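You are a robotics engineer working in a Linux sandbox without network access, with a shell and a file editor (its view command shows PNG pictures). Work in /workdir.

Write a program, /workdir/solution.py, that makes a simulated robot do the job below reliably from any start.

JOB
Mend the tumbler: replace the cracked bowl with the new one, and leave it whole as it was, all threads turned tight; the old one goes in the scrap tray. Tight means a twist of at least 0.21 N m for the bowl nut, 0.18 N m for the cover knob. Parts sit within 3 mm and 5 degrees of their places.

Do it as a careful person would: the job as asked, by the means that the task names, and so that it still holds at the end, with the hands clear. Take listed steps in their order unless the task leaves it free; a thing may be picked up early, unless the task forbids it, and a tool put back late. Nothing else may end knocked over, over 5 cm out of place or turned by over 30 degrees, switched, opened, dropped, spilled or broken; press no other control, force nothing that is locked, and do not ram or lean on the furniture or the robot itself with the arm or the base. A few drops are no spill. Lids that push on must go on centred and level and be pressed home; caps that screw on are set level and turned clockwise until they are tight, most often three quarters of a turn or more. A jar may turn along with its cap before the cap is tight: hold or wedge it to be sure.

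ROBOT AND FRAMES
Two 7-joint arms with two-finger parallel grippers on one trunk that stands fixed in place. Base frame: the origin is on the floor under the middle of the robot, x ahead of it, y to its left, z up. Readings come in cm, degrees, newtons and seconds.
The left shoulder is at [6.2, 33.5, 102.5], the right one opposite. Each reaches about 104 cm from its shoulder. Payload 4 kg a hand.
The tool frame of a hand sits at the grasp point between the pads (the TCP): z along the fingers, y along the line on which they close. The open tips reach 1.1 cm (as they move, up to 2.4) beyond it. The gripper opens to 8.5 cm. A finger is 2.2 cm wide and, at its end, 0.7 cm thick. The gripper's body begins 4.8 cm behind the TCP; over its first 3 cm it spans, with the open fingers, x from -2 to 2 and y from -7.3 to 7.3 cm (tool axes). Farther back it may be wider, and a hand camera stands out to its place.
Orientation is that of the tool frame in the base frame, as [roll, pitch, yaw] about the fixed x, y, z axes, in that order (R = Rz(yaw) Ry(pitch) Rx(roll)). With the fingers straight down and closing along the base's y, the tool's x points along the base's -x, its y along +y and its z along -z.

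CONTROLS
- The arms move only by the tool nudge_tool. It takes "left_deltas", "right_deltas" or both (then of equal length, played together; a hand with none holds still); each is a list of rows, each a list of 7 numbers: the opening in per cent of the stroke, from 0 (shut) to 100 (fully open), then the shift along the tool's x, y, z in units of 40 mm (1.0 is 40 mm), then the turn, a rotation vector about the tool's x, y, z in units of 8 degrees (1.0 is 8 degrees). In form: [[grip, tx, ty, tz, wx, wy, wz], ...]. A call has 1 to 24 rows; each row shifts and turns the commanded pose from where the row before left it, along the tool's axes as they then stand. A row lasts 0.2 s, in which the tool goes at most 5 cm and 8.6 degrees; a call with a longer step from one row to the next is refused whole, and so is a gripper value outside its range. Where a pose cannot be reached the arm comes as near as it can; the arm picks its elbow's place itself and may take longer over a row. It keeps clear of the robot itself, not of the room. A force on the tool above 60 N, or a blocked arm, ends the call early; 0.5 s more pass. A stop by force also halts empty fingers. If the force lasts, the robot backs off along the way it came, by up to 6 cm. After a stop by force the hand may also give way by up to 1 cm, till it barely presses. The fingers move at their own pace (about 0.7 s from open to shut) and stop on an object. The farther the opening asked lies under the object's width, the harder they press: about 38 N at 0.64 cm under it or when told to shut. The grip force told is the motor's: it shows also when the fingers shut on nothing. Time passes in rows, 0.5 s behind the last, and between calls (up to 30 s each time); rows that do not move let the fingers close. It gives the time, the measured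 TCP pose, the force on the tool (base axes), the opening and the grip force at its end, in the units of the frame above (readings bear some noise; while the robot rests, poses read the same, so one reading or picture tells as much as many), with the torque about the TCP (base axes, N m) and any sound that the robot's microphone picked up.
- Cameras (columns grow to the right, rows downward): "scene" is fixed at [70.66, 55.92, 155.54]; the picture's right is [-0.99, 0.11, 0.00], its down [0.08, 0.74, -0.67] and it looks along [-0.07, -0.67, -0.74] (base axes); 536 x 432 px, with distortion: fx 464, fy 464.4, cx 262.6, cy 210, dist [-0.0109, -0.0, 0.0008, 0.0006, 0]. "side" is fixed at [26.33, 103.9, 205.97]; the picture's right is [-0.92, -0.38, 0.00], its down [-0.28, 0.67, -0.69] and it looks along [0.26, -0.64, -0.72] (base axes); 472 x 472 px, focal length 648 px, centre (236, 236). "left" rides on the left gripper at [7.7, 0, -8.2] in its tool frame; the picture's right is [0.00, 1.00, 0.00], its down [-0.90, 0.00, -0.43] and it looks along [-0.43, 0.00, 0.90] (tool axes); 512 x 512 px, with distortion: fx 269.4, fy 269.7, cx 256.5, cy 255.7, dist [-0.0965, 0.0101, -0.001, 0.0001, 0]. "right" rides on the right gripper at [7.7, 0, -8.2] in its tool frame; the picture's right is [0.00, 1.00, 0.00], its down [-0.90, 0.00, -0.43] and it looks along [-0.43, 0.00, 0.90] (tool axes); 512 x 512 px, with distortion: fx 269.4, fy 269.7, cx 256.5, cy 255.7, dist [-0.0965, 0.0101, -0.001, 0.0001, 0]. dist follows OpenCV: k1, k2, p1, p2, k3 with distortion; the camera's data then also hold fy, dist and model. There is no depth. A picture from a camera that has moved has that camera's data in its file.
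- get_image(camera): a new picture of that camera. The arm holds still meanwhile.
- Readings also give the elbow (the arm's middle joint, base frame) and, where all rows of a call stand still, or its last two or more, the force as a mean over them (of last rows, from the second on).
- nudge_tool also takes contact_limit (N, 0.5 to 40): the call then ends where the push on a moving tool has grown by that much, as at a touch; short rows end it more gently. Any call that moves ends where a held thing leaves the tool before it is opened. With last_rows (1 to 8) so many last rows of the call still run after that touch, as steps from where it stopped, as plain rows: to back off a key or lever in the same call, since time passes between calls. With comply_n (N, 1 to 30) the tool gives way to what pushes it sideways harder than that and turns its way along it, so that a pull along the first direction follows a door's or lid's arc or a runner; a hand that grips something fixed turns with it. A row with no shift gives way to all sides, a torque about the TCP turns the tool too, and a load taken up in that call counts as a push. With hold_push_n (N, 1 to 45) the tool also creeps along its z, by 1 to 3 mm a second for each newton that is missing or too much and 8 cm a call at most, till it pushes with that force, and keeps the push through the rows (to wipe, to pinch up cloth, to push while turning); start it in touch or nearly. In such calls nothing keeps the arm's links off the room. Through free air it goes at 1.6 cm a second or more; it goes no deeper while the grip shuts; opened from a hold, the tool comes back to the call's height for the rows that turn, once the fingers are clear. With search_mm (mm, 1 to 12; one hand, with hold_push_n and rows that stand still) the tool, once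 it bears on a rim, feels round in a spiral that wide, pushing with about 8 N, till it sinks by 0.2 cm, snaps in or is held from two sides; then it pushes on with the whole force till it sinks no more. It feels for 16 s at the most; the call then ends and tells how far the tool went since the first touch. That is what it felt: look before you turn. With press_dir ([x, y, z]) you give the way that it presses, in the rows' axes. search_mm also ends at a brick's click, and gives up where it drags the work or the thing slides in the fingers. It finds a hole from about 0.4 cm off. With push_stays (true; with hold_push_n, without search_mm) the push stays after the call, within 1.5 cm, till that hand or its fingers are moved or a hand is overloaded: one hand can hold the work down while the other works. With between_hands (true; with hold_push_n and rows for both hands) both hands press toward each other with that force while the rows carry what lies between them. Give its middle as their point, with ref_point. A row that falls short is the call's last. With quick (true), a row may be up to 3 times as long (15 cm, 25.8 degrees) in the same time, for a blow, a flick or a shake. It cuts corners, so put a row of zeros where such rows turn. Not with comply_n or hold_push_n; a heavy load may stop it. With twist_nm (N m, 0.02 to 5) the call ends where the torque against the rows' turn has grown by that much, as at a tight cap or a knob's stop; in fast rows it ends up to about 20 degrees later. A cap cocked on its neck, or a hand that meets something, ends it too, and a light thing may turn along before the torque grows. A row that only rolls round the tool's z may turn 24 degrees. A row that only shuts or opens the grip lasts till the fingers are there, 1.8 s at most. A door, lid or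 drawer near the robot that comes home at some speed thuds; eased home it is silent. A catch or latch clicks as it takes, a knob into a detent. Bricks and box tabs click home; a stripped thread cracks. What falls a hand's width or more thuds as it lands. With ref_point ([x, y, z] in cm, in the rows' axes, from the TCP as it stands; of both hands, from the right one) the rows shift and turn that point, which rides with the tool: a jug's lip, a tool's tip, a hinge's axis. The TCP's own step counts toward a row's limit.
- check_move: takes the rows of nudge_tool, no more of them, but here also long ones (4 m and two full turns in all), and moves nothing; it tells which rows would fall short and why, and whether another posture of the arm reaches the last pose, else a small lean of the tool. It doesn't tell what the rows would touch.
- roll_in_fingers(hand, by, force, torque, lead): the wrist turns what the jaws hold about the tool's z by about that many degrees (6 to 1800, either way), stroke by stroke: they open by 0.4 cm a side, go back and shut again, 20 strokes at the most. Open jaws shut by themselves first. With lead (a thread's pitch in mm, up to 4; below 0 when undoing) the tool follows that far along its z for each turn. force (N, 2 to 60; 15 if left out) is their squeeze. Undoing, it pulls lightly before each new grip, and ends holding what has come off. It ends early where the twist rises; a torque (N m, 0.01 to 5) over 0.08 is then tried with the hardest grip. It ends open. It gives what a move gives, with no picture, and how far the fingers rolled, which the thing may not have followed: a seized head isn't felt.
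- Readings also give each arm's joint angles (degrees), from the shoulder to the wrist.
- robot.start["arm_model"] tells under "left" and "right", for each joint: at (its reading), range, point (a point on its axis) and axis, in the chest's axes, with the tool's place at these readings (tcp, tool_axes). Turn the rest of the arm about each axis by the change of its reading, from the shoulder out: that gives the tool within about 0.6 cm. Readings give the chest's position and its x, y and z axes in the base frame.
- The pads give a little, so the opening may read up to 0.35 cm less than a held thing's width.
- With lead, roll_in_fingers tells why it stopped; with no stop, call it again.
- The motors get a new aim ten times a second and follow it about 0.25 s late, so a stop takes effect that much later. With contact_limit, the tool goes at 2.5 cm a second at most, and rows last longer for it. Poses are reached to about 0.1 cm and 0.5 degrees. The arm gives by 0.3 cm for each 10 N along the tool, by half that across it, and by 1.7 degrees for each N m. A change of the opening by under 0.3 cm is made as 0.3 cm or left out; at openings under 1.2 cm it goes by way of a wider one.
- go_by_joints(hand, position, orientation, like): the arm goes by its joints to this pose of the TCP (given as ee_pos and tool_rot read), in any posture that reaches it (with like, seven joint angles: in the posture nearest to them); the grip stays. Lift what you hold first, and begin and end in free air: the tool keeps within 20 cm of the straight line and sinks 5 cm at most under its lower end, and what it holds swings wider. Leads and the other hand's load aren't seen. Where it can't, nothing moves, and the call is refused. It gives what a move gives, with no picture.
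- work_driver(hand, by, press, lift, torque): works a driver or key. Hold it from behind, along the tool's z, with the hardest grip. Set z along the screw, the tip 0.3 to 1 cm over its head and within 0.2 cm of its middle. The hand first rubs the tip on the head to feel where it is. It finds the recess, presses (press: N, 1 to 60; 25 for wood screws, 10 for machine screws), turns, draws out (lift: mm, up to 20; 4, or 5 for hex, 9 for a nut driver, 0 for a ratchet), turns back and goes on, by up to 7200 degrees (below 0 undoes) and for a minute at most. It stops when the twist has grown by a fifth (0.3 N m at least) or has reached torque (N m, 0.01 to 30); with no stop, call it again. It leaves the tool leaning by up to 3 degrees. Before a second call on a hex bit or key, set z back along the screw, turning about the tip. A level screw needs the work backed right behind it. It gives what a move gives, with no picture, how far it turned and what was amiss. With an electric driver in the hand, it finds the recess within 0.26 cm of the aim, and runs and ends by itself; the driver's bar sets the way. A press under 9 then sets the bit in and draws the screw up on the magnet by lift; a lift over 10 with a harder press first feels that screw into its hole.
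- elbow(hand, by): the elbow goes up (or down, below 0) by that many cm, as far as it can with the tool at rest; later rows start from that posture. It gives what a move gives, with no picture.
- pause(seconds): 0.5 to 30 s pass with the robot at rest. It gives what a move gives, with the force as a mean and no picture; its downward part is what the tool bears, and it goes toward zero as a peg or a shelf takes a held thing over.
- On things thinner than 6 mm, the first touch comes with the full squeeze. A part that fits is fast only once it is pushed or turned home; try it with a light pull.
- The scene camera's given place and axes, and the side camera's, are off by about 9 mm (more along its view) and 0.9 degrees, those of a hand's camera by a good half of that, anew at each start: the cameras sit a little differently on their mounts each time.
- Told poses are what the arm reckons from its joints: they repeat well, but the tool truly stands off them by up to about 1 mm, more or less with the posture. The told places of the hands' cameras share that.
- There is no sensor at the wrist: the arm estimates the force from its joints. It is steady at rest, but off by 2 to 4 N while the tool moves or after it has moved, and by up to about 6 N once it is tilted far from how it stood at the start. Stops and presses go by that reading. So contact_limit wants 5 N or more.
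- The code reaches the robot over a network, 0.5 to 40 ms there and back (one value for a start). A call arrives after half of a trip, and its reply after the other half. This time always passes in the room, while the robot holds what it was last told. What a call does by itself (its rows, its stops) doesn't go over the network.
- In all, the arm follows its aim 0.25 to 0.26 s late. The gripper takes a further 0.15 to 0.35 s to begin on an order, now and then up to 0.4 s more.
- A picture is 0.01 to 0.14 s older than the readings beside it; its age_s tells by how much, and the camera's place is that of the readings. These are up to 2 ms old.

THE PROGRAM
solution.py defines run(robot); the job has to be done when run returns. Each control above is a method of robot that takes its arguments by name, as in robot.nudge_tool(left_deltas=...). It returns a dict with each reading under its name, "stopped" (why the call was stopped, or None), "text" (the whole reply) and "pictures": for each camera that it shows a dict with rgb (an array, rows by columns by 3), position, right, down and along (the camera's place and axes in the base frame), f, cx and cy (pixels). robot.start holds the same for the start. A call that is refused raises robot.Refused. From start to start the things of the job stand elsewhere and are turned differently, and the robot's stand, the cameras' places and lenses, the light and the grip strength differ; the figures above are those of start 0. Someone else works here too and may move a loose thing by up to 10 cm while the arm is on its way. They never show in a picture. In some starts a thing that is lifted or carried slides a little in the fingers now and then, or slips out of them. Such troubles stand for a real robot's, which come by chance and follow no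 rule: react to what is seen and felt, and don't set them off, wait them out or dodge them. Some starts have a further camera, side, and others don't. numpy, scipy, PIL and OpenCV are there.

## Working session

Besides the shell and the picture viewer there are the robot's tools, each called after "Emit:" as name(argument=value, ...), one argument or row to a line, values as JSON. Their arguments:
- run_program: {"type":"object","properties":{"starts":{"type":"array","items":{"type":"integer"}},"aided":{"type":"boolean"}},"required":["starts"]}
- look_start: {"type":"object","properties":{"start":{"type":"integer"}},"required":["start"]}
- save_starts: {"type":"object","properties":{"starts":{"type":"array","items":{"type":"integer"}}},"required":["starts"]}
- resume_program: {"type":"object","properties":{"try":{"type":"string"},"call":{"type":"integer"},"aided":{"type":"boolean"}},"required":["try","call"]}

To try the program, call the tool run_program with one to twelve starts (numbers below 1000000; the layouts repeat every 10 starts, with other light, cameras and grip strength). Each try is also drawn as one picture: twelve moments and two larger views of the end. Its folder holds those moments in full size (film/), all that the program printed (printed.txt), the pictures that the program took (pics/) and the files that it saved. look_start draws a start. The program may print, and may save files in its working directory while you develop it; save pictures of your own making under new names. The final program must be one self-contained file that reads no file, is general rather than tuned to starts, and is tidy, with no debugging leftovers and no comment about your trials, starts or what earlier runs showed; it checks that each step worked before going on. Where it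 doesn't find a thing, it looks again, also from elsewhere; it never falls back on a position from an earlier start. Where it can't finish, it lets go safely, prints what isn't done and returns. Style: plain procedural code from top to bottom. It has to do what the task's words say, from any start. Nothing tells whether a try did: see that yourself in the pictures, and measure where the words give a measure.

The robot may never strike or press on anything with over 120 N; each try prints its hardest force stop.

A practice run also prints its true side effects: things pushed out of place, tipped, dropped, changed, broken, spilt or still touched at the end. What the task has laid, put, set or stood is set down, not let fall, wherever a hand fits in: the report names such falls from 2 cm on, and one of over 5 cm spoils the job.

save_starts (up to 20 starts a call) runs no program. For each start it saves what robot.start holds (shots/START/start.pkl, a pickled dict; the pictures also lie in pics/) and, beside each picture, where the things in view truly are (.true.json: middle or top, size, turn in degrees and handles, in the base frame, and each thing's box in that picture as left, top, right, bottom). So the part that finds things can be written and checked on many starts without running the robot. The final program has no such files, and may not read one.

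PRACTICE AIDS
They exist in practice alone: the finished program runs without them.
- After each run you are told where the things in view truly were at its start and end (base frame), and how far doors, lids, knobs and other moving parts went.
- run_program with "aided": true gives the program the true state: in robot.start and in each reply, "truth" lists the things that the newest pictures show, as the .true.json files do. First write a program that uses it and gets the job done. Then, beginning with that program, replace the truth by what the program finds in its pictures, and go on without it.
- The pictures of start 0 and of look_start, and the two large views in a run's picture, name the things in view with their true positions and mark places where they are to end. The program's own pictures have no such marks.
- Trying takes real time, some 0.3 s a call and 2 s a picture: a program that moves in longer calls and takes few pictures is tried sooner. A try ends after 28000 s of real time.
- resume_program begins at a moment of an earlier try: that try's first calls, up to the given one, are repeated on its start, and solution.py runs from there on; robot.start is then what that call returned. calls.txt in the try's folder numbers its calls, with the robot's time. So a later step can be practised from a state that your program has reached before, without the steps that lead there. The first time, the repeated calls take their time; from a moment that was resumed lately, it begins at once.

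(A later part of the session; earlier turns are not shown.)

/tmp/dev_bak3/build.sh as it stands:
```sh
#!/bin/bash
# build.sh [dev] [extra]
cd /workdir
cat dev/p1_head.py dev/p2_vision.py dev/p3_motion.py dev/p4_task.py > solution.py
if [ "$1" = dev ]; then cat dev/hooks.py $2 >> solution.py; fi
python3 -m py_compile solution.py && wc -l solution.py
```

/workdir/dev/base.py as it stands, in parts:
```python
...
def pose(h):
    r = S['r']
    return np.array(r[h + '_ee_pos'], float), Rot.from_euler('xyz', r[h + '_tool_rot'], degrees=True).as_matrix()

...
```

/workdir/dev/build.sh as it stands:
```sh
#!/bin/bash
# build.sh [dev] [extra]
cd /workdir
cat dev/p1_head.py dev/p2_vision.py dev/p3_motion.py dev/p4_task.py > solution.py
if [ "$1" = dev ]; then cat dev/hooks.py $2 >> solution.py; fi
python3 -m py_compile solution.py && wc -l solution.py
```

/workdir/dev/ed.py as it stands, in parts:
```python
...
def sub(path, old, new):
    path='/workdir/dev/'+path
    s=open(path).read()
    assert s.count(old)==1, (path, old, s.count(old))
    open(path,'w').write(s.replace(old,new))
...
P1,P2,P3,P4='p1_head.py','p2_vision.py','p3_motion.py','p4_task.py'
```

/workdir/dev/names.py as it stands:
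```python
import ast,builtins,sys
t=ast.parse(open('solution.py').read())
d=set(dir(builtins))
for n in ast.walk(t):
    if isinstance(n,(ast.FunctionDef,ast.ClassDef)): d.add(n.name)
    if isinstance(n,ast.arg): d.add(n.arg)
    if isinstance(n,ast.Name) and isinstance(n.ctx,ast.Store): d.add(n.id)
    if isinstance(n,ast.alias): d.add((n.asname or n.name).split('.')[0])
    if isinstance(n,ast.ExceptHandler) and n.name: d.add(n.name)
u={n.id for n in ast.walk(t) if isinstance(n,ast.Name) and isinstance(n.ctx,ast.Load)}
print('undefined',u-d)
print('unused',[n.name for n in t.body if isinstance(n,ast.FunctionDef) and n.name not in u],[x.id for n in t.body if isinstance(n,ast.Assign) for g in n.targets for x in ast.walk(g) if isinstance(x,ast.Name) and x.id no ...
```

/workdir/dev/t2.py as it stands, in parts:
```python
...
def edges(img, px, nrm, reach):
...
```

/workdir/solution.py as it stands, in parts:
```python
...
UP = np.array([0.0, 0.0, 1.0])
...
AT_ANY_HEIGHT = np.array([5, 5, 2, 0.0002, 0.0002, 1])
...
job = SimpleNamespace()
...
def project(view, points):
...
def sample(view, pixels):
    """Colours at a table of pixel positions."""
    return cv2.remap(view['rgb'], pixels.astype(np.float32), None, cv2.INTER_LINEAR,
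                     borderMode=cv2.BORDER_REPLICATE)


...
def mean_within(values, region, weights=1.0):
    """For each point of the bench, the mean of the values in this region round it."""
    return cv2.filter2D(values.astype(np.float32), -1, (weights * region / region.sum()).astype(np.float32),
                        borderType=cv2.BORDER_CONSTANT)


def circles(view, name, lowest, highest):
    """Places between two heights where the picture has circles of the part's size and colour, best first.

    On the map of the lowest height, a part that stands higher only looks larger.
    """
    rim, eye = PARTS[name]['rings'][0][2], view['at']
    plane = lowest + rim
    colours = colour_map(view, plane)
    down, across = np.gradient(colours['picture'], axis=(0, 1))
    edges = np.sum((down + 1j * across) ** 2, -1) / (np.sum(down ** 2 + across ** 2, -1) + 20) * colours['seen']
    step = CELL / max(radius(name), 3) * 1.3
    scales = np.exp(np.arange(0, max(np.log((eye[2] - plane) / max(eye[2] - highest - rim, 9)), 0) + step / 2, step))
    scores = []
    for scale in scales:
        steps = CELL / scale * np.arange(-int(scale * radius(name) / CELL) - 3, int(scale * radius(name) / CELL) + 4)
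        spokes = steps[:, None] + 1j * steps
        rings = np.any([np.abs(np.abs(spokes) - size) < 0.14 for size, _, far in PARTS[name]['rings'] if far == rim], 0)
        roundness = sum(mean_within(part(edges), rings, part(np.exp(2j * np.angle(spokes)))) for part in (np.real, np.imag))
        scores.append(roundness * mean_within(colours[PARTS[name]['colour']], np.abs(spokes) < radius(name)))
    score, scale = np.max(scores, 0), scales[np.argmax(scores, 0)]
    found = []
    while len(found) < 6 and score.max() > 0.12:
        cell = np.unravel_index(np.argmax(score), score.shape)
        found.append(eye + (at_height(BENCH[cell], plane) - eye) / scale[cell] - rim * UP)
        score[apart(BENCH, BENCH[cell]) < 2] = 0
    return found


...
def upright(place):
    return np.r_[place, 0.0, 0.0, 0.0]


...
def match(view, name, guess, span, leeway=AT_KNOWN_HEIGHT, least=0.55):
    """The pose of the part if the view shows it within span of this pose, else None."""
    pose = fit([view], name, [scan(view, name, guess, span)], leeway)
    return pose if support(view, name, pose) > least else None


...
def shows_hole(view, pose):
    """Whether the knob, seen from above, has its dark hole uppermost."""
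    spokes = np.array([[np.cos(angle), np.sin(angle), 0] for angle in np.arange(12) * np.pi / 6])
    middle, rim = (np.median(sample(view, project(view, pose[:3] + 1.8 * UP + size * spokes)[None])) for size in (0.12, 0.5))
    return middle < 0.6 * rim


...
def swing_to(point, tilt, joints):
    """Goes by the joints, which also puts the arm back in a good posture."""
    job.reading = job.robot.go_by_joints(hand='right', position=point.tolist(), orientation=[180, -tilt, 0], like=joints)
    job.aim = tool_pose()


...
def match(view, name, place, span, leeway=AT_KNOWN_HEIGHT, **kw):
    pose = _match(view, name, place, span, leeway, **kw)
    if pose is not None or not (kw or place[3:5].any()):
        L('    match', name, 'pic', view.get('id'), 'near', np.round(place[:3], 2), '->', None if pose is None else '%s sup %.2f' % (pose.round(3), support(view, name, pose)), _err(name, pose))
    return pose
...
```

```bash
cd /workdir && cat dev/p4_task.py; cat dev/hooks.py
```

```text
# ---------------------------------------------------------------- threads

def regrip(name, turn, rise=0.0):
    """Opens, rolls to this turn, and takes the threaded part again, which stands this far over its seat."""
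    set_opening(AJAR)
    roll_to(turn)
    job.idle_torques.append(job.reading['right_wrist_torque'][2])
    tool = facing(job.axis, 0, turn)
    go(grasp_point(name, job.axis + (PARTS[name]['seat'] + rise) * UP, tool), tool, within=0.3)
    shut_on(name)


def comes_free(name):
    """Tries with two light pulls whether the gripped part is off its thread; if it is, the hand holds it."""
    z = tool_pose()[0][2]
    for rise in (0.1, 0.35):
        feel_to(job.aim[0][2] + 0.3, pace=0.15, force=7)
        if tool_pose()[0][2] < z + rise:
            return False
    tcp, tool = tool_pose()
    take_hold(name, tcp - grasp_point(name, np.zeros(3), tool))
    return True


def unscrew(name, rise):
    """Turns the part, which stands this far over its seat, off its thread, and ends holding it."""
    lead = THREAD_PITCH * STROKE / 360
    for _ in range(14):
        regrip(name, -STROKE / 2, rise)
        roll_to(STROKE / 2, follow_thread=True)
        rise = min(rise + lead, THREAD_LENGTH)
        if rise + lead > THREAD_LENGTH and comes_free(name):
            return
    raise Setback(f'the {name} does not come off its thread')


def felt_twist():
    """The torque about the upright, in N m, that turns the hand back, less what is read with empty fingers."""
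    return job.reading['right_wrist_torque'][2] - np.mean(job.idle_torques[-16:])


def tighten(name):
    """Turns on in small steps till their mean twist is well over the one needed. Tells whether it came to that.

    The pads slip on the part at a twist that the thread bears, so it cannot be overdone.
    """
    regrip(name, 90)
    twists = []
    while len(twists) < 4 or (np.mean(twists[-8:]) > 0.12 and len(twists) < 24):
        roll_to(hand_turn() - 8)
        twists.append(felt_twist())
        if len(twists) >= 12 and min(np.mean(twists[-8:]), np.mean(twists[-4:])) > PARTS[name]['twist'] + 0.04:
            print(f'The {name} is tight: {np.mean(twists[-8:]):.2f} N m.')
            return True
    return False


def screw_on(name):
    """Turns the gripped part, which bears on the top of its thread, down till it is tight."""
    for stroke in range(16):
        ran_free = roll_to(-STROKE / 2, follow_thread=True, twist_nm=0.25) and felt_twist() < 0.18
        if not ran_free and tighten(name):
            return
        if stroke == 1 and comes_free(name):
            raise Setback(f'the {name} did not catch its thread')
        regrip(name, STROKE / 2)
    raise Setback(f'the {name} does not get tight')


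# ---------------------------------------------------------------- the steps of the job

def find_tumbler(name):
    """Brings both arms to their stations, finds the tumbler by its cover, and calibrates the camera on it."""
    reading = job.reading
    steps = rows_between(np.array(reading['left_ee_pos']), orientation(reading['left_tool_rot']),
                         WATCH[0], orientation(WATCH[1]), 4.0)
    job.robot.nudge_tool(left_deltas=as_deltas(steps[:24], 100))
    if job.axis is not None:
        withdraw()
    set_opening(OPEN)
    views = [survey()]
    level = TABLE_HEIGHT + PARTS[name]['seat']
    poses = [match(views[0], name, upright(place), 1.0, AT_ANY_HEIGHT) for place in circles(views[0], name, level, level)]
    poses = [pose for pose in poses if pose is not None]
    if not poses:
        raise Setback('the tumbler is not to be seen')
    job.axis = at_height(poses[0], TABLE_HEIGHT)
    heading = facing(job.axis)
    for out, aside, height, tilt, turn in ((-5, 0, 27, 30, 0), (-5, -4, 26, 0, 140), (-5, 4, 26, 0, 45),
                                           (-2, -4, 25, 0, -50), (0, 0, 25, 0, -145), (0, 0, 25, 0, 0)):
        go(job.axis + heading @ [out, aside, -height], facing(job.axis, tilt, turn))
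        views.append(look())
    mount, place = calibrate(views, at_height(job.axis, level))
    if min(support(mounted(view, mount), name, upright(place)) for view in views) < 0.5:
        raise Setback('the views of the cover do not agree')
    job.mount, job.table = mount, place[2] - PARTS[name]['seat']
    job.axis = job.lost_at = at_height(place, job.table)


def lift_off(name, pose):
    """Takes the part that is on the rod into the hand."""
    rise = pose[2] - job.table - PARTS[name]['seat']
    rise *= rise > 0.3
    place = job.axis + (PARTS[name]['seat'] + rise) * UP
    reach_round(name, grip_on(name, upright(place), PARTS[name]['tilt']))
    if 'twist' in PARTS[name] and rise < THREAD_LENGTH + 0.5:
        unscrew(name, min(rise, THREAD_LENGTH))
    else:
        shut_on(name)
        take_hold(name, place)


def tip_over(name, pose):
    """Takes a small part that lies on its side or upside down, and lays it down nearly a quarter turn further on.

    One that lies on its side where the hand has no room for that is only carried into the open.
    """
    job.spot = free_spot(name, tilts=[TIP_FROM, TIP_TO])
    grip = rolling = best_grip(name, pose)
    if lean_of(pose) < 100:
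        rolling = best_grip(name, pose, [(turn_towards(pose[3:5], pose) + 90) % 180 - 90])
    has_room = rolling is grip or (not job.obstacles and rolling.room.min() > min(grip.room.min(), 0) - 0.1)
    take(name, rolling if has_room else grip, SHUT if has_room else 0)
    tipped = min(job.tilt + TIP_TO - TIP_FROM, TIP_TO)
    job.tilt = max(job.tilt, TIP_FROM)
    carry_to(job.spot)
    if has_room:
        job.tilt = tipped
        job.hold = -grasp_point(name, np.zeros(3), facing(job.spot, tipped)) @ facing(job.spot, tipped)
    lay_down()


def pick_up(name):
    """Finds the part where it lies and takes it into the hand. Tells whether it is held as usual."""
    pose = locate(name)
    bowl = bowl_round(pose) if is_small(name) else None
    if bowl in job.stack:
        for part in job.stack[:0:-1]:
            set_aside(part)
        job.lost_at = job.places[bowl]
        raise Setback(f'the {name} lay in the {bowl}, which had to come off the rod')
    other = in_the_way(name, pose)
    if other:
        job.spot = free_spot(other, [(pose, 9)])
        pick_up(other)
        lay_down()
        job.lost_at = pose[:3]
        raise Setback(f'the {other} stood too near the {name} and had to be moved')
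    for _ in range(4):
        if lean_of(pose) > 80:
            tip_over(name, pose)
            pose = locate(name)
    if lean_of(pose) > 80:
        raise Setback(f'the {name} does not come to lie the right way up')
    level = min(bench_levels(), key=lambda z: abs(z - pose[2]))
    lies_flat = abs(pose[2] - level) < 0.25 and lean_of(pose) < 3
    if lies_flat:
        pose = upright(at_height(pose, level))
    take(name, best_grip(name, pose))
    if lean_of(pose) > 3:
        carry_to(pose[:3])
    return lies_flat and job.tilt == PARTS[name]['tilt']


def set_aside(name):
    """Takes the part off the tumbler, or up from where it fell, and lays it down, unless that has been done."""
    if name in job.places:
        return
    map_bench()
    job.spot = choose_spot(name)
    pose = on_rod(name)
    if pose is not None:
        lift_off(name, pose)
    elif name in job.stack:
        raise Setback(f'the {name} is not to be seen on the tumbler')
    else:
        pick_up(name)
        job.spot = choose_spot(name)
    lay_down()


def scrap(name):
    """Sees to it that the old bowl stands in the tray."""
    set_aside(name)
    for _ in range(3):
        map_bench()
        job.spot = choose_spot(name)
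        pose = locate(name)
        if apart(pose, job.spot) < 3 and pose[2] < job.spot[2] + 0.6:
            return
        pick_up(name)
        lay_down()
    raise Setback(f'the {name} does not stay in the tray')


def slide_onto_rod(name):
    """Lowers the held part down the rod onto its seat or its thread. Where it bears on the tip, it feels round."""
    taken = seen_hold()
    if apart(taken, job.hold) > 0.3:
        raise Setback(f'the {name} does not sit squarely in the fingers')
    carry_to(job.axis, within=EXACTLY)
    seat = job.table + PARTS[name]['seat'] + (THREAD_LENGTH if 'twist' in PARTS[name] else 0)
    for probe in range(8):
        above = lower_onto(seat)
        if above < -0.45:
            break
        if above < 0.45 or (above < PARTS[name]['headroom'] and np.linalg.norm(seen_hold() - taken) > 0.2):
            job.held, job.lost_at = None, job.axis
            return
        feel_to(tool_pose()[0][2] + 0.6)
        aside = 0.12 * min(probe, 1) * np.array([np.cos(2.4 * probe), np.sin(2.4 * probe), 0])
        tool = facing(job.axis, job.tilt)
        go(at_height(job.axis + aside - tool @ job.hold, job.aim[0][2]), tool, within=EXACTLY)
    raise Setback(f'the {name} did not go down onto its seat')


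def put_on(name):
    """Puts the part in its place on the tumbler, tightens it if it has a thread, and checks how it sits."""
    set_aside(name)
    for part in ASSEMBLY[:ASSEMBLY.index(name)]:
        if part not in job.stack:
            put_on(part)
    find_rod()
    job.spot = job.places[name]
    if not pick_up(name):
        job.spot = free_spot(name)
        raise Setback(f'the {name} lay awkwardly and is laid down afresh')
    job.spot = held_place()
    slide_onto_rod(name)
    if 'twist' in PARTS[name]:
        screw_on(name)
    let_go()
    job.stack.append(name)
    pose = on_rod(name)
    if pose is None or pose[2] > job.table + PARTS[name]['seat'] + 0.35 or apart(pose, job.axis) > 0.3:
        job.stack.remove(name)
        raise Setback(f'the {name} does not sit in its place')
    if name == 'nut':
        job.axis = at_height(pose, job.table)


def free_the_hand():
    """Lays down what the hand holds, at another spot if need be, and opens it."""
    for attempt in range(4):
        try:
            if job.held and attempt:
                job.obstacles.append((job.spot, 4, 0))
                job.spot = free_spot(job.held)
            if job.held:
                lay_down()
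        except (Setback, job.robot.Refused) as reason:
            print(f'Setback: {reason}.')
    let_down()


def persist(step, name):
    """Does a step, beginning it again after a setback. Tells whether it was done."""
    for job.attempt in range(8):
        try:
            step(name)
            return True
        except (Setback, job.robot.Refused) as reason:
            print(f'Setback: {reason}.')
            free_the_hand()
    return False


STEPS = [(find_tumbler, 'cover', 'find the tumbler'),
         (set_aside, 'knob', 'unscrew the knob'),
         (set_aside, 'cover', 'take off the cover'),
         (set_aside, 'nut', 'unscrew the nut'),
         (set_aside, 'washer', 'take off the washer'),
         (set_aside, 'old bowl', 'take off the cracked bowl'),
         (scrap, 'old bowl', 'put the cracked bowl in the tray'),
         (put_on, 'new bowl', 'put on the new bowl'),
         (put_on, 'washer', 'put on the washer'),
         (put_on, 'nut', 'screw the nut tight'),
         (put_on, 'cover', 'put on the cover'),
         (put_on, 'knob', 'screw the knob tight'),
         (scrap, 'old bowl', 'check that the cracked bowl is still in the tray')]


def begin(robot):
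    vars(job).update(robot=robot, reading=robot.start, opening=100, attempt=0, idle_torques=[],
                     table=TABLE_HEIGHT, axis=None, tray=None, board=None, places={}, obstacles=[],
                     held=None, hold=None, held_width=0, tilt=0, spot=None, fallen=None, lost_at=None,
                     stack=['base', 'old bowl', 'washer', 'nut', 'cover', 'knob'])
    tcp, tool = job.aim = tool_pose()
    told = view_of(robot.start['pictures']['right'])
    job.mount = np.r_[(told['at'] - tcp) @ tool, Rotation.from_matrix(tool.T @ told['axes']).as_rotvec()]


def run(robot):
    begin(robot)
    for index, (step, name, _) in enumerate(STEPS):
        if not persist(step, name):
            print('Not done: ' + '; '.join(words for _, _, words in STEPS[index:]) + '.')
            break
    else:
        print('The tumbler is mended and the cracked bowl is in the tray.')
    if job.axis is not None:
        persist(lambda _: withdraw(), None)


# ================================================================ DEV HOOKS
import pickle as _pk, os as _os, time as _time, traceback as _tb, builtins as _bi
np.set_printoptions(precision=3, suppress=True, linewidth=200)
_log = open('log.txt', 'w')
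_D = dict(calls=0, truth=None, kept=[], n=0)
_NAMES = {'base': 'vibratory tumbler base', 'old bowl': 'cracked bowl', 'new bowl': 'new bowl', 'washer': 'spacer washer', 'nut': 'bowl nut', 'cover': 'tumbler cover', 'knob': 'cover knob', 'tray': 'scrap tray'}
def L(*a):
    _log.write(' '.join(str(x) for x in a) + '\n'); _log.flush()
def print(*a):
    L('## [%s]' % _D['calls'], *a); _bi.print('[%d s]' % job.reading['time_s'], *a)
def _true(name):
    for x in _D['truth'] or []:
        if x['name'] == _NAMES[name] and ('centre' in x or 'top' in x):
            return np.r_[x['top'], 0] if 'top' in x else np.r_[x['centre'][:2], x['foot_top_z'][0], x['tilt']]
class _Spy:
    def __init__(s, r): s.r = r; s.start = r.start; s.Refused = r.Refused
    def __getattr__(s, name):
        f = getattr(s.r, name)
        def g(**kw):
            _D['calls'] += 1
            if job.reading['time_s'] > _D.get('cap', 1400): raise SystemExit('dev cap')
            try:
                r = _D['drop'](f, kw) if name == 'nudge_tool' and job.held and 'drop' in _D else f(**kw)
            except Exception as e:
                L('   REFUSED', name, e); raise
            if name == 'get_image':
                t = r.get('truth'); _D['truth'] = t.get('things', t) if isinstance(t, dict) else t
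                _D['pic'] = r['pictures'][kw['camera']]
            elif name == 'pause':
                L('   . %d pause T %s F %s' % (_D['calls'], r['right_wrist_torque'], r['right_wrist_force']))
            else:
                rows = kw.get('right_deltas')
                what = '%s x%d g%s %s' % ('n', len(rows), rows[0][0], np.round(np.sum(rows, 0)[1:] * [4, 4, 4, 8, 8, 8], 2).tolist()) if rows else name
                lim = {k: v for k, v in kw.items() if k in ('contact_limit', 'twist_nm', 'hold_push_n', 'search_mm', 'comply_n')}
                snd = [l for l in r['text'].split('\n') if 'sound' in l.lower() or 'hear' in l.lower() or 'microph' in l.lower()]
                _D['j1'] = max(_D.get('j1', 0), abs(r['right_joint angles'][2]))
                L('   . %d %s %s t%.0f p%s r%s F%s T%s w%s %s %s' % (_D['calls'], what, lim or '', r['time_s'], r['right_ee_pos'], r['right_tool_rot'], r['right_wrist_force'], r['right_wrist_torque'][2], r['right_width'], ('STOP ' + str(r['stopped'])[:150]) if r['stopped'] else '', snd or ''))
            return r
        return g
_look = look
def look(camera='right'):
    v = _look(camera)
    _D['n'] += 1
    v['id'] = _D['n']
    tag = '/'.join(f.name for f in _tb.extract_stack()[-4:-1])
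    L('  pic %d (call %d) %s' % (v['id'], _D['calls'], tag))
    _pk.dump(dict(id=v['id'], tag=tag, step=_D.get('step'), pic=_D['pic'], read={k: x for k, x in job.reading.items() if k not in ('pictures', 'truth', 'text')}, truth=_D['truth'], mount=job.mount, table=job.table, camera=camera, held=job.held, hold=job.hold), open('kept.pkl', 'ab'))
    return v
def _err(name, pose):
    t = _true(name)
    return '' if t is None else ('err %s' % (pose[:3] - t[:3]).round(2) if pose is not None else 'true %s' % t[:3]) + (' ttilt %s' % t[3] if t[3] else '')
_match = match
def match(view, name, place, span, leeway=AT_KNOWN_HEIGHT, **kw):
    pose = _match(view, name, place, span, leeway, **kw)
    if pose is not None or not (kw or place[3:5].any()):
        L('    match', name, 'pic', view.get('id'), 'near', np.round(place[:3], 2), '->', None if pose is None else '%s sup %.2f' % (pose.round(3), support(view, name, pose)), _err(name, pose))
    return pose
_tri = triangulate
def triangulate(above, aslant, name, seen):
    pose = _tri(above, aslant, name, seen)
    L('  TRI', name, None if pose is None else '%s sup %.2f %.2f' % (pose.round(3), support(above, name, pose), support(aslant, name, pose)), _err(name, pose), 'axis', job.axis[:2], 'base', _true('base'))
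    return pose
_hp = seen_hold
def seen_hold():
    p = _hp(); t = _true(job.held); tcp, tool = tool_pose()
    L('  HELD', job.held, (p - job.hold).round(2), 'true', None if t is None else ((t[:3] - tcp) @ tool - job.hold).round(2))
    return p
_lt = lower_onto
def lower_onto(z, **kw):
    r = _lt(z, **kw); L('  LOWER', job.held, 'onto %.2f above %.2f' % (z, r)); return r
_sg = sight
def sight(view, name, *a):
    pose = _sg(view, name, *a)
    L('  SIGHT', name, 'pic', view.get('id'), None if pose is None else '%s sup %.2f' % (pose.round(2), support(view, name, pose)), _err(name, pose)); return pose
_ft = find_tray
def find_tray(view):
    p = _ft(view); L('  TRAY', p, _err('tray', p)); return p
_ftw = felt_twist
def felt_twist():
    r = _ftw(); L('  TWIST %.3f yaw %s' % (r, job.reading['right_tool_rot'][2])); return r
_play = play
def play(steps, **limits):
    r = _play(steps, **limits)
    e = tool_pose()[0] - job.aim[0]
    _D.setdefault('aimerr', []).append(np.r_[e, job.opening])
    if np.linalg.norm(e) > 0.2 or (r and 'commanded pose' in job.reading['text']): L('  AIM off', e.round(2), 'commanded pose' in job.reading['text'])
    return r
_persist = persist
def persist(step, name):
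    _D['step'] = '%s %s' % (step.__name__, name)
    L('STEP', _D['step'], 'call', _D['calls'], 't', job.reading['time_s'], 'cpu %.0f j3 %.0f' % (_time.process_time(), _D.pop('j1', 0)), 'axis', job.axis, 'table', job.table, 'mount', job.mount)
    _pk.dump({k: v for k, v in vars(job).items() if k not in ('robot', 'reading')}, open('state_%d.pkl' % _D['calls'], 'wb'))
    return _persist(step, name)
_run = run
def run(robot):
    try:
        _run(_Spy(robot))
        e = np.array(_D['aimerr']); e = e[e[:, 3] > 30]; L('AIMERR', e.mean(0), e.std(0))
    except SystemExit:
        L('## dev cap')
    except Exception:
        L(_tb.format_exc()); raise
```

```bash
cd /workdir && mkdir -p dev/bak4 && cp dev/p*.py dev/bak4/ && dev/build.sh && awk 'length>120 {print FILENAME": "FNR": "length}' dev/p*.py; python3 dev/names.py; python3 -m pyflakes solution.py 2>&1 | head; cat dev/ed.py; cat dev/lg.py; ls; ls runs 2>/dev/null | tail -12
```

```text
1285 solution.py
dev/p2_vision.py: 97: 124
dev/p2_vision.py: 328: 125
dev/p3_motion.py: 247: 121
dev/p4_task.py: 83: 122
undefined set()
unused ['run'] []
python3.13: No module named pyflakes
import re
def sub(path, old, new):
    path='/workdir/dev/'+path
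    s=open(path).read()
    assert s.count(old)==1, (path, old, s.count(old))
    open(path,'w').write(s.replace(old,new))
def subf(path, name, new):
    path='/workdir/dev/'+path
    s=open(path).read()
    m=re.search(r'^def %s\(.*?(?=^def |^# ---|^STEPS|\Z)'%name, s, re.S|re.M)
    open(path,'w').write(s[:m.start()]+(new.strip('\n')+'\n\n\n' if new else '')+s[m.end():])
P1,P2,P3,P4='p1_head.py','p2_vision.py','p3_motion.py','p4_task.py'
import sys,re
run,a,b=sys.argv[1],int(sys.argv[2]),int(sys.argv[3])
nop=len(sys.argv)>4
cur=0
for l in open(f'runs/{run}/log.txt'):
    m=re.match(r'   \. (\d+) ',l)
    if m: cur=int(m.group(1))
    if a<=cur<=b:
        if ' pause ' in l: continue
        l=l.strip().replace(', ',',').replace("'contact_limit': ",'cl').replace("'twist_nm': ",'tw').replace('-0.0,','0,').replace('0.0,','0,')
        l=re.sub(r' +',' ',l)
        if nop and (l.startswith('match') or l.startswith('AIM') or l.startswith('pic')): continue
        print(l[:190])
__pycache__
dev
pics
runs
shots
solution.py
start0
v
021_start41
021_start42
021_start43
021_start44
022_start45
022_start46
022_start47
022_start48
022_start49
022_start50
022_start51
022_start52
```

```bash
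cd /workdir && grep -E "^##|^STEP" runs/022_start50/log.txt | cut -c1-130; ls runs/022_start49; cat runs/022_start49/printed.txt
```

```text
STEP find_tumbler cover call 0 t 0.0 cpu 1 j3 0 axis None table 74.0 mount [ 7.66  -0.047 -8.24  -0.35  -0.35   1.542]
STEP set_aside knob call 17 t 36.8 cpu 2 j3 76 axis [ 68.389 -13.614  74.041] table 74.04063115375368 mount [ 7.005  0.117 -7.439 
STEP set_aside cover call 70 t 174.8 cpu 5 j3 50 axis [ 68.389 -13.614  74.041] table 74.04063115375368 mount [ 7.005  0.117 -7.43
STEP set_aside nut call 88 t 206.9 cpu 7 j3 33 axis [ 68.389 -13.614  74.041] table 74.04063115375368 mount [ 7.005  0.117 -7.439 
STEP set_aside washer call 142 t 348.8 cpu 8 j3 57 axis [ 68.389 -13.614  74.041] table 74.04063115375368 mount [ 7.005  0.117 -7.
STEP set_aside old bowl call 161 t 382.9 cpu 10 j3 35 axis [ 68.389 -13.614  74.041] table 74.04063115375368 mount [ 7.005  0.117 
## [174] Setback: the old bowl slipped out of the fingers.
STEP scrap old bowl call 196 t 457.1 cpu 17 j3 22 axis [ 68.389 -13.614  74.041] table 74.04063115375368 mount [ 7.005  0.117 -7.4
STEP put_on new bowl call 207 t 474.9 cpu 18 j3 11 axis [ 68.389 -13.614  74.041] table 74.04063115375368 mount [ 7.005  0.117 -7.
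STEP put_on washer call 231 t 515.9 cpu 19 j3 11 axis [ 68.385 -13.575  74.041] table 74.04063115375368 mount [ 7.005  0.117 -7.43
STEP put_on nut call 254 t 551.2 cpu 20 j3 7 axis [ 68.385 -13.575  74.041] table 74.04063115375368 mount [ 7.005  0.117 -7.439 -0
## [339] The nut is tight: 0.33 N m.
STEP put_on cover call 345 t 730.3 cpu 22 j3 59 axis [ 68.399 -13.626  74.041] table 74.04063115375368 mount [ 7.005  0.117 -7.439
STEP put_on knob call 368 t 762.1 cpu 22 j3 32 axis [ 68.399 -13.626  74.041] table 74.04063115375368 mount [ 7.005  0.117 -7.439 
## [382] Setback: the knob slipped out of the fingers.
## [555] The knob is tight: 0.36 N m.
STEP scrap old bowl call 561 t 1180.5 cpu 34 j3 116 axis [ 68.399 -13.626  74.041] table 74.04063115375368 mount [ 7.005  0.117 -7
## [570] The tumbler is mended and the cracked bowl is in the tray.
STEP <lambda> None call 570 t 1200.5 cpu 35 j3 81 axis [ 68.399 -13.626  74.041] table 74.04063115375368 mount [ 7.005  0.117 -7.4
calls.txt
film
film.png
kept.pkl
log.txt
pics
printed.txt
solution.py
state_0.pkl
state_145.pkl
state_162.pkl
state_17.pkl
state_183.pkl
state_194.pkl
state_219.pkl
state_242.pkl
state_317.pkl
state_343.pkl
state_418.pkl
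state_427.pkl
state_70.pkl
state_89.pkl
[654 s] The nut is tight: 0.25 N m.
[847 s] The knob is tight: 0.32 N m.
[865 s] The tumbler is mended and the cracked bowl is in the tray.
```

```bash
cd /workdir && python3 dev/lg.py 022_start50 376 480 x | cut -c1-150
```

```text
. 377 n x1 g55 [0.04,0.05,0.16,0.3,0,-0.13] t772 p[73.99,-46.16,81.55] r[-179.8,0.2,-10.6] F[0,-3.5,1.0] T0.04 w4.64
. 378 n x1 g55 [-0.04,-0.13,0.06,-0.2,0.2,-0.13] t773 p[73.96,-45.95,81.53] r[179.7,0,-10.1] F[1.3,-3.1,0.2] T-0.03 w4.64
. 379 n x9 g55 [0,0,4.0,0,0,0.0] {cl7} t775 p[73.95,-45.98,77.49] r[179.8,-0.1,-10.1] F[-2.0,-1.9,0.8] T-0.02 w4.64
. 380 n x1 g20 [0,0,0,0,0,0.0] t776 p[73.95,-45.97,77.51] r[179.7,-0.1,-10.1] F[-2.2,-1.9,0.8] T0.0 w2.96
HELD knob [ 0. 0.02 -0. ] true [0.02 0.01 0.04]
. 382 n x3 g20 [0,0,-8.62,0,0,0.0] t778 p[74.01,-45.9,86.31] r[179.8,-0.4,-10.1] F[-1.2,-0.1,2.7] T-0.15 w1.68 STOP stopped in row 3 (right hand): the
## [382] Setback: the knob slipped out of the fingers.
. 383 n x1 g55 [0,0,0,0,0,0.0] t779 p[74.02,-45.87,86.32] r[179.8,-0.3,-10.1] F[-1.2,0,0.3] T-0.06 w4.68
. 384 n x1 g55 [0.01,0.01,-1.48,0,0,0.0] t780 p[73.97,-45.88,87.81] r[179.8,-0.3,-10.1] F[-0.3,0.5,0.1] T-0.07 w4.68
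. 385 n x12 g55 [-11.54,-17.53,-26.18,1.99,19.57,-9.95] t783 p[59.97,-26.99,112.06] r[-180,-19.9,0.0] F[-1.8,0.5,1.8] T-0.12 w4.68
. 386 go_by_joints t785 p[41.96,-22.98,124.03] r[179.9,-40.2,0.2] F[-0.6,-1.0,2.5] T0.05 w4.68
. 388 go_by_joints t788 p[60.03,-26.94,112.01] r[-179.9,-20.1,-0.1] F[-1.4,-2.3,0.7] T0.05 w4.64
TRAY [63. 13.6 74.441] err [-0.1 -0.6 0.04]
. 389 n x8 g55 [4.51,-4.96,12.83,10.05,-18.41,-57.19] t791 p[64.55,-19.53,99.98] r[-179.8,0.1,58.0] F[-2.1,0.3,1.8] T0.0 w4.68
SIGHT cover pic 59 [ 68.47 -13.61 90.01 -0. -0. 0. ] sup 0.94 err [-0.03 -0.01 0.11]
. 391 n x3 g55 [7.01,0.12,0,0,0,0.0] t792 p[68.34,-13.69,99.91] r[-179.8,0.2,57.8] F[-1.4,1.5,0.7] T-0.03 w4.68
TRI knob None true [ 78.7 -47.1 74.9] ttilt 180.0 axis [ 68.399 -13.626] base [ 68.4 -13.6 74. 0. ]
. 393 n x6 g55 [-13.35,10.03,0,0,0,13.18] t794 p[68.1,-30.45,99.93] r[-179.7,0,44.4] F[-0.3,1.7,0.8] T-0.03 w4.68
. 394 n x8 g55 [-11.84,14.68,12.2,0,0,14.9] t796 p[67.84,-49.34,87.74] r[-179.9,0.1,29.8] F[-0.3,0.7,1.9] T-0.03 w4.68
SIGHT knob pic 61 [ 78.68 -47. 74.8 -0. -0. 3.02] sup 0.91 err [-0.02 0.1 -0.1 ] ttilt 180.0
. 396 n x2 g55 [3.52,3.24,0,0,0,0.19] t800 p[72.5,-50.36,87.86] r[180,0.1,29.4] F[0.7,-0.3,0.8] T-0.07 w4.68
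SIGHT knob pic 62 [ 78.7 -47.02 74.74 0. -0. 3.08] sup 0.96 err [ 0. 0.08 -0.16] ttilt 180.0
. 398 n x6 g55 [5.58,-2.28,0.43,-4.19,11.51,39.87] t802 p[77.56,-46.94,87.89] r[180,-12.0,-10.2] F[-2.6,-0.9,1.0] T-0.05 w4.68
. 399 n x13 g55 [-1.32,0,6.23,0,0,0.0] {cl6} t805 p[77.49,-46.89,81.42] r[180,-11.9,-10.2] F[-1.0,-1.3,2.0] T-0.02 w4.64
TRI knob [ 78.697 -47.036 74.747 -0. 0. 3.082] sup 0.96 0.81 err [-0. 0.06 -0.15] ttilt 180.0 axis [ 68.399 -13.626] base [ 68.4 -13.6 74. 0. ]
. 401 n x3 g55 [1.32,0,-6.23,0,0,0.0] t807 p[77.48,-46.87,87.84] r[180,-11.9,-10.2] F[-1.8,1.6,0.0] T-0.15 w4.64
. 402 n x1 g55 [0,0,0,0,0,-0.0] t808 p[77.52,-46.85,87.87] r[180,-12.0,-10.2] F[-2.0,1.6,0.2] T-0.18 w4.68
. 403 n x16 g55 [0.94,0.07,0.01,0,-14.47,120.58] t812 p[77.92,-47.99,87.89] r[-179.8,11.8,-130.6] F[-2.5,-1.5,2.3] T-0.12 w4.68
. 404 n x13 g55 [1.27,0,5.98,0,0,0.0] {cl6} t815 p[77.9,-47.97,81.7] r[-179.8,11.7,-130.5] F[-2.6,-1.3,1.1] T-0.14 w4.68
. 405 n x10 g55 [0,0,4.09,0,0,0.0] {cl7} t817 p[78.44,-47.35,77.75] r[-179.8,11.8,-130.5] F[-1.6,-1.5,1.1] T-0.03 w4.64
. 406 n x1 g20 [0,0,0,0,0,0.0] t818 p[78.43,-47.36,77.75] r[-179.8,11.7,-130.5] F[-1.3,-1.7,1.2] T-0.02 w2.96
. 407 n x9 g20 [0,0,-4.09,0,0,0.0] {cl12} t822 p[77.88,-47.93,81.55] r[-179.8,11.7,-130.5] F[-1.5,-1.8,0.7] T-0.2 w2.96
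. 408 n x2 g20 [-0.96,0,-4.52,0,0,0.0] t822 p[77.85,-47.91,86.16] r[-179.8,11.6,-130.5] F[-0.1,-0.6,-0.7] T-0.01 w2.96
. 409 n x6 g20 [0,0,0,0,0,-119.23] t825 p[77.88,-47.99,86.16] r[-169.4,-5.7,-12.1] F[0,-3.5,1.2] T-0.08 w2.96
. 410 n x6 g20 [-17.38,-3.9,0.9,-10.64,-18.15,-2.46] t827 p[61.39,-41.12,86.14] r[179.9,12.1,-7.8] F[-1.5,0,0.9] T-0.08 w2.96
. 411 n x10 g20 [-1.81,0,0.23,0,77.0,-0.0] t832 p[59.63,-40.91,85.18] r[180,-64.9,-7.7] F[-1.9,-0.7,2.4] T-0.02 w2.96
. 412 n x14 g20 [-6.03,0,2.81,0,0,0.0] {cl6} t836 p[59.69,-40.99,78.58] r[180,-64.9,-7.7] F[-2.2,0.2,2.2] T-0.06 w2.96
. 413 n x13 g20 [-2.81,0,1.31,0,0,0.0] {cl6} t838 p[59.72,-40.96,77.35] r[180,-65.0,-7.7] F[0.3,-0.5,3.9] T-0.02 w2.96 STOP stopped in row 8 (right ha
LOWER knob onto 74.94 above 0.24
. 414 n x1 g55 [0,0,0,0,0,0.0] t839 p[59.72,-40.96,77.34] r[180,-65.0,-7.7] F[0.5,-0.5,2.7] T-0.01 w4.68
. 415 n x3 g55 [7.88,0,-3.67,0,0,0.0] t841 p[59.65,-40.94,86.06] r[-179.9,-65.0,-7.7] F[-1.1,-1.2,2.0] T0.03 w4.68
. 416 n x10 g55 [-4.19,2.71,-2.59,22.59,-62.24,-35.47] t844 p[54.94,-44.69,86.04] r[179.8,0.3,32.0] F[-1.6,0.8,2.2] T-0.13 w4.68
SIGHT knob pic 64 [ 61.28 -41.27 74.94 -1.55 0.23 0. ] sup 0.07 err [ 0.08 -0.07 0.64] ttilt 90.0
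. 418 n x6 g55 [7.78,-1.11,-0.65,4.25,-11.49,40.43] t849 p[62.4,-41.43,86.06] r[179.8,12.0,-8.6] F[-2.1,-0.5,1.6] T0.06 w4.68
. 419 n x9 g55 [0.92,0,4.32,0,0,0.0] {cl6} t851 p[62.32,-41.38,81.6] r[-180,11.9,-8.4] F[0.9,0.3,2.9] T-0.01 w4.68
. 420 n x10 g55 [0,0,4.09,0,0,0.0] {cl7} t854 p[61.54,-41.26,77.61] r[-180,11.8,-8.4] F[-1.4,0.8,3.2] T-0.02 w4.68
. 421 n x1 g20 [0,0,0,0,0,0.0] t855 p[61.53,-41.3,77.6] r[179.9,11.8,-8.4] F[-1.0,0.8,2.9] T-0.04 w2.92
. 422 n x9 g20 [0,0,-4.09,0,0,0.0] {cl12} t857 p[62.32,-41.4,81.59] r[179.9,11.8,-8.4] F[-1.8,-1.2,1.0] T-0.09 w2.92
. 423 n x2 g20 [-0.95,0,-4.48,0,0,0.0] t859 p[62.32,-41.39,86.02] r[179.9,11.9,-8.4] F[-1.4,-0.7,0.0] T-0.08 w2.92
. 424 n x1 g20 [-1.16,-0.23,0.25,-0.12,0,-0.57] t860 p[61.13,-41.05,86.1] r[-180,11.9,-8.0] F[-1.3,-0.6,0.8] T-0.14 w2.92
. 425 n x10 g20 [-1.65,0,0.25,0,77.0,0.0] t865 p[59.62,-40.73,85.19] r[179.6,-64.7,-7.3] F[-1.2,-3.3,1.4] T0.39 w2.92
. 426 n x14 g20 [-6.03,0,2.81,0,0,0.0] {cl6} t868 p[59.65,-40.74,78.53] r[179.8,-64.7,-7.4] F[0.2,-2.3,3.1] T0.25 w2.92
. 427 n x13 g20 [-2.81,0,1.31,0,0,0.0] {cl6} t870 p[59.63,-40.72,76.86] r[179.9,-64.9,-7.6] F[-1.4,-1.4,3.5] T0.05 w2.92 STOP stopped in row 10 (right
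LOWER knob onto 74.94 above -0.25
. 428 n x1 g55 [0,0,0,0,0,0.0] t872 p[59.62,-40.73,76.84] r[179.9,-64.9,-7.5] F[-1.5,-1.6,2.7] T0.05 w4.72
. 429 n x4 g55 [8.31,0.01,-3.89,0,0,0.0] t874 p[59.71,-40.78,86.03] r[179.9,-65.0,-7.5] F[-0.7,-2.2,0.5] T0.15 w4.72
. 430 n x10 g55 [-4.18,2.96,-2.53,22.59,-62.13,-35.45] t876 p[55.02,-44.68,86.05] r[179.6,-0.2,31.8] F[0,0.5,2.1] T-0.08 w4.72
SIGHT knob pic 65 [ 60.47 -40.82 75.02 -0. -0. 1.97] sup 0.94 err [-0.03 -0.02 0.12]
. 432 n x5 g55 [6.19,-2.1,0,0,0,39.88] t878 p[60.5,-40.81,86.02] r[179.9,0,-8.0] F[-2.1,-0.5,1.4] T-0.15 w4.72
. 433 n x10 g55 [0,0,4.55,0,0,0.0] {cl6} t881 p[60.51,-40.81,81.43] r[180,0,-7.8] F[-2.1,1.1,1.9] T0.03 w4.72
TRI knob [ 60.469 -40.815 74.934 0. 0. 1.965] sup 0.94 0.86 err [-0.03 -0.02 0.03] axis [ 68.399 -13.626] base [ 68.4 -13.6 74. 0. ]
. 435 n x9 g55 [0,0,4.0,0,0,0.0] {cl7} t883 p[60.5,-40.86,77.53] r[180,0,-7.8] F[0.4,-0.6,2.9] T-0.06 w4.72
. 436 n x1 g20 [0,0,0,0,0,0.0] t885 p[60.5,-40.85,77.52] r[180,0,-7.8] F[0.3,-0.6,2.8] T-0.04 w2.96
. 437 n x3 g20 [0,0,-8.63,0,0,0.0] t886 p[60.48,-40.83,86.21] r[180,0,-7.8] F[-0.8,0.5,3.8] T-0.21 w2.96
. 438 n x3 g20 [4.04,-5.26,0,0,0,-5.24] t888 p[65.06,-36.07,86.17] r[180,0,-2.8] F[-0.9,-0.1,0.9] T-0.13 w2.96
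. 439 n x15 g20 [0,0,7.1,0,0,0.0] {cl6} t891 p[65.1,-36.08,79.16] r[179.9,0,-2.8] F[-2.3,-0.1,-0.2] T0.04 w2.96
. 440 n x13 g20 [0,0,3.1,0,0,0.0] {cl6} t893 p[65.1,-36.08,77.52] r[179.9,0,-2.8] F[-3.0,0.8,2.6] T-0.07 w2.96 STOP stopped in row 9 (right hand): the
LOWER knob onto 74.94 above 0.00
. 441 n x1 g55 [0,0,0,0,0,0.0] t894 p[65.1,-36.08,77.51] r[179.9,0,-2.8] F[-2.9,0.9,2.1] T-0.05 w4.64
. 442 n x3 g55 [0,0.01,-8.52,0,0,0.0] t896 p[65.1,-36.1,86.04] r[179.9,0,-2.8] F[-0.8,0.2,1.9] T0.0 w4.64
. 443 n x5 g55 [0.45,-6.03,-12.21,0.03,0.02,-22.23] t897 p[64.8,-30,98.23] r[179.7,-0.2,19.9] F[-1.4,-0.3,0.2] T-0.09 w4.64
. 444 n x5 g55 [5.6,-8.66,-0.01,0.06,0.03,-38.29] t899 p[64.49,-19.48,98.2] r[179.8,-0.1,58.2] F[-2.8,-0.1,1.8] T-0.09 w4.64
SIGHT cover pic 67 [ 68.49 -13.61 89.99 -0. -0. 0. ] sup 0.95 err [-0.01 -0.01 0.09]
. 446 n x4 g55 [-9.29,3.71,0,0,0,9.46] t900 p[62.03,-29.21,98.21] r[180,-0.4,48.7] F[0.8,-1.5,1.6] T-0.07 w4.64
. 447 n x6 g55 [-9.57,6.01,12.2,0,0,10.69] t902 p[59.36,-40.19,85.98] r[-179.8,0,37.9] F[-0.6,0.2,1.6] T-0.16 w4.64
SIGHT knob pic 68 [ 65.09 -36.1 74.97 -0. -0. 2.47] sup 0.96 err [-0.01 -0. 0.07]
. 449 n x6 g55 [6.65,-1.74,0,0,0,40.1] t904 p[65.07,-36.03,86.06] r[179.8,0,-2.2] F[-1.0,-1.0,2.3] T-0.03 w4.64
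. 450 n x10 g55 [0,0,4.55,0,0,0.0] {cl6} t906 p[65.08,-36.02,81.4] r[179.9,0,-2.1] F[-2.6,0.1,4.0] T-0.05 w4.64
TRI knob [ 65.088 -36.1 74.972 0. 0. 2.476] sup 0.96 0.83 err [-0.01 0. 0.07] axis [ 68.399 -13.626] base [ 68.4 -13.6 74. 0. ]
. 452 n x9 g55 [0,0,4.0,0,0,0.0] {cl7} t909 p[65.08,-36.08,77.46] r[179.9,0,-2.1] F[-1.3,0.2,0.2] T-0.16 w4.64
. 453 n x1 g20 [0,0,0,0,0,0.0] t910 p[65.08,-36.07,77.46] r[179.9,0,-2.1] F[-1.1,0.4,0.5] T-0.17 w2.96
HELD knob [-0.04 0.03 -0. ] true [0.01 0.02 0.04]
. 455 n x3 g20 [0,0,-8.57,0,0,0.0] t912 p[65.08,-36.07,86.11] r[179.9,0,-2.0] F[-1.7,-0.2,-0.9] T-0.06 w2.96
. 456 n x5 g20 [0.84,-5.97,-12.2,0,0,-5.37] t913 p[65.92,-30.13,98.24] r[179.8,0.2,3.0] F[-0.4,-0.9,3.0] T-0.11 w2.96
. 457 n x6 g20 [4.98,-15.88,0,0,0,-14.88] t915 p[68.24,-13.6,98.28] r[-179.9,-0.1,17.9] F[-0.3,-0.7,-0.2] T-0.07 w2.96
. 458 n x1 g20 [0.13,0.07,0.02,-0.1,-0.1,0.18] t916 p[68.39,-13.66,98.27] r[-180,-0.1,17.8] F[0,-0.2,-0.7] T-0.05 w2.96
. 459 n x10 g20 [0,0,2.42,0,0,0.0] {cl6} t918 p[68.41,-13.63,96.97] r[-180,0,17.8] F[-1.2,-0.3,3.5] T0.0 w2.96 STOP stopped in row 7 (right hand): the
LOWER knob onto 94.02 above 0.43
. 460 n x7 g20 [0,0,0.03,0,0,150.09] {tw0.25} t920 p[68.31,-13.55,96.96] r[180,-0.2,-0.3] F[-0.4,0,1.2] T-0.13 w2.96
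TWIST -0.073 yaw -0.3
. 461 n x1 g45 [0,0,0,0,0,0.0] t921 p[68.31,-13.55,96.97] r[180,-0.2,-0.3] F[-0.2,0,1.2] T-0.13 w3.84
. 462 n x13 g45 [0,0,0,0,0,-300.0] t927 p[68.32,-13.55,97.05] r[180,-0.2,-60.0] F[-2.0,0.2,4.2] T-0.06 w3.84
. 463 n x1 g45 [0.01,0,0.85,0,0,-0.01] t928 p[68.32,-13.59,96.09] r[-180,-0.2,-60.2] F[-1.8,-1.6,4.1] T-0.01 w3.84
. 464 n x17 g45 [-0.01,-0.07,0,-0.23,-0.1,132.08] t932 p[68.33,-13.58,96.11] r[180,0.2,168.0] F[-1.2,-0.8,0.8] T0.02 w3.84
. 465 n x1 g20 [0,0,0,0,0,0.0] t933 p[68.37,-13.61,96.14] r[179.9,0.2,168.1] F[-0.4,0.4,1.1] T-0.06 w3.0
. 466 n x13 g20 [0,0,0.06,0,0,300.0] {tw0.25} t938 p[68.42,-13.61,96.11] r[179.9,-0.2,-1.3] F[3.8,0.9,0.8] T-0.08 w3.0
TWIST -0.019 yaw -1.3
. 467 n x2 g20 [0,0,-0.3,0,0,0.0] {cl7} t939 p[68.38,-13.61,96.12] r[179.9,-0.2,-1.3] F[3.8,1.2,-2.8] T-0.05 w3.0
. 468 n x1 g45 [0,0,0,0,0,0.0] t941 p[68.43,-13.61,96.11] r[179.9,-0.1,-1.3] F[-1.9,-1.1,1.2] T-0.08 w3.8
. 469 n x13 g45 [0,0,0,0,0,-300.0] t947 p[68.28,-13.64,96.48] r[-179.9,0.2,-61.3] F[-0.8,0.8,2.0] T-0.08 w3.8
. 470 n x1 g45 [0,0,0.24,0,0,0.0] t947 p[68.28,-13.58,96.2] r[-179.8,0.2,-61.2] F[-1.6,0.8,1.3] T-0.09 w3.8
. 471 n x17 g45 [-0.02,-0.1,0.11,0.12,0.33,131.08] t951 p[68.47,-13.7,96.0] r[-179.7,0.1,167.5] F[-1.9,-0.7,-0.4] T-0.07 w3.8
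. 472 n x1 g20 [0,0,0,0,0,0.0] t952 p[68.5,-13.62,96.07] r[-179.8,0.1,167.5] F[-0.1,-0.3,1.5] T-0.11 w2.92
. 473 n x13 g20 [0,0,0.06,0,0,300.0] {tw0.25} t956 p[68.34,-13.63,96.02] r[180,0,-1.1] F[-1.6,-3.8,4.7] T-0.11 w2.92
TWIST -0.048 yaw -1.1
. 474 n x1 g45 [0,0,0,0,0,0.0] t958 p[68.28,-13.46,95.98] r[179.5,-0.1,-1.1] F[-1.8,-0.1,2.2] T-0.08 w3.8
. 475 n x13 g45 [0,0,0,0,0,-300.0] t964 p[68.27,-13.53,95.99] r[-179.9,-0.4,-60.7] F[-0.3,0.3,1.5] T-0.02 w3.8
. 476 n x1 g45 [0,0,-0.06,0,0,0.0] t964 p[68.26,-13.53,96.1] r[-179.9,-0.5,-60.9] F[0.2,0.5,1.0] T-0.04 w3.8
. 477 n x17 g45 [0,-0.13,0.01,-0.63,-0.14,131.38] t968 p[68.4,-13.63,95.98] r[-179.7,-0.2,167.7] F[-1.0,0,2.4] T-0.09 w3.8
. 478 n x1 g20 [0,0,0,0,0,0.0] t970 p[68.42,-13.61,96.07] r[-179.7,-0.2,167.7] F[-0.6,-0.2,2.2] T-0.08 w3.0
. 479 n x13 g20 [0,0,0.06,0,0,300.0] {tw0.25} t974 p[68.43,-13.61,96.04] r[-179.9,0.2,0.1] F[-3.3,-2.6,1.5] T-0.12 w3.0
TWIST -0.062 yaw 0.1
. 480 n x1 g45 [0,0,0,0,0,0.0] t975 p[68.43,-13.61,96.04] r[-179.9,0.2,0.1] F[-1.9,-2.0,1.0] T-0.1 w3.84
```

```bash
cd /workdir && python3 - <<'EOF'
exec(open('dev/ed.py').read())
sub(P2, """        roundness = sum(mean_within(part(edges), rings, part(np.exp(2j * np.angle(spokes)))) for part in (np.real, np.imag))
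""", """        radial = np.exp(2j * np.angle(spokes))
        roundness = mean_within(edges.real, rings, radial.real) + mean_within(edges.imag, rings, radial.imag)
""")
sub(P2, """    middle, rim = (np.median(sample(view, project(view, pose[:3] + 1.8 * UP + size * spokes)[None])) for size in (0.12, 0.5))
""", """    top = pose[:3] + 1.8 * UP
    middle, rim = (np.median(sample(view, project(view, top + size * spokes)[None])) for size in (0.12, 0.5))
""")
sub(P3, """    job.reading = job.robot.go_by_joints(hand='right', position=point.tolist(), orientation=[180, -tilt, 0], like=joints)
""", """    job.reading = job.robot.go_by_joints(hand='right', position=point.tolist(), orientation=[180, -tilt, 0],
                                         like=joints)
""")
sub(P4, """    poses = [match(views[0], name, upright(place), 1.0, AT_ANY_HEIGHT) for place in circles(views[0], name, level, level)]
    poses = [pose for pose in poses if pose is not None]
""", """    places = circles(views[0], name, level, level)
    poses = [match(views[0], name, upright(place), 1.0, AT_ANY_HEIGHT) for place in places]
    poses = [pose for pose in poses if pose is not None]
""")
EOF
dev/build.sh && awk 'length>120 {print FILENAME": "FNR": "length}' dev/p*.py; python3 dev/names.py; tail -25 solution.py
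```

```text
1289 solution.py
undefined set()
unused ['run'] []
         (put_on, 'cover', 'put on the cover'),
         (put_on, 'knob', 'screw the knob tight'),
         (scrap, 'old bowl', 'check that the cracked bowl is still in the tray')]


def begin(robot):
    vars(job).update(robot=robot, reading=robot.start, opening=100, attempt=0, idle_torques=[],
                     table=TABLE_HEIGHT, axis=None, tray=None, board=None, places={}, obstacles=[],
                     held=None, hold=None, held_width=0, tilt=0, spot=None, fallen=None, lost_at=None,
                     stack=['base', 'old bowl', 'washer', 'nut', 'cover', 'knob'])
    tcp, tool = job.aim = tool_pose()
    told = view_of(robot.start['pictures']['right'])
    job.mount = np.r_[(told['at'] - tcp) @ tool, Rotation.from_matrix(tool.T @ told['axes']).as_rotvec()]


def run(robot):
    begin(robot)
    for index, (step, name, _) in enumerate(STEPS):
        if not persist(step, name):
            print('Not done: ' + '; '.join(words for _, _, words in STEPS[index:]) + '.')
            break
    else:
        print('The tumbler is mended and the cracked bowl is in the tray.')
    if job.axis is not None:
        persist(lambda _: withdraw(), None)
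```

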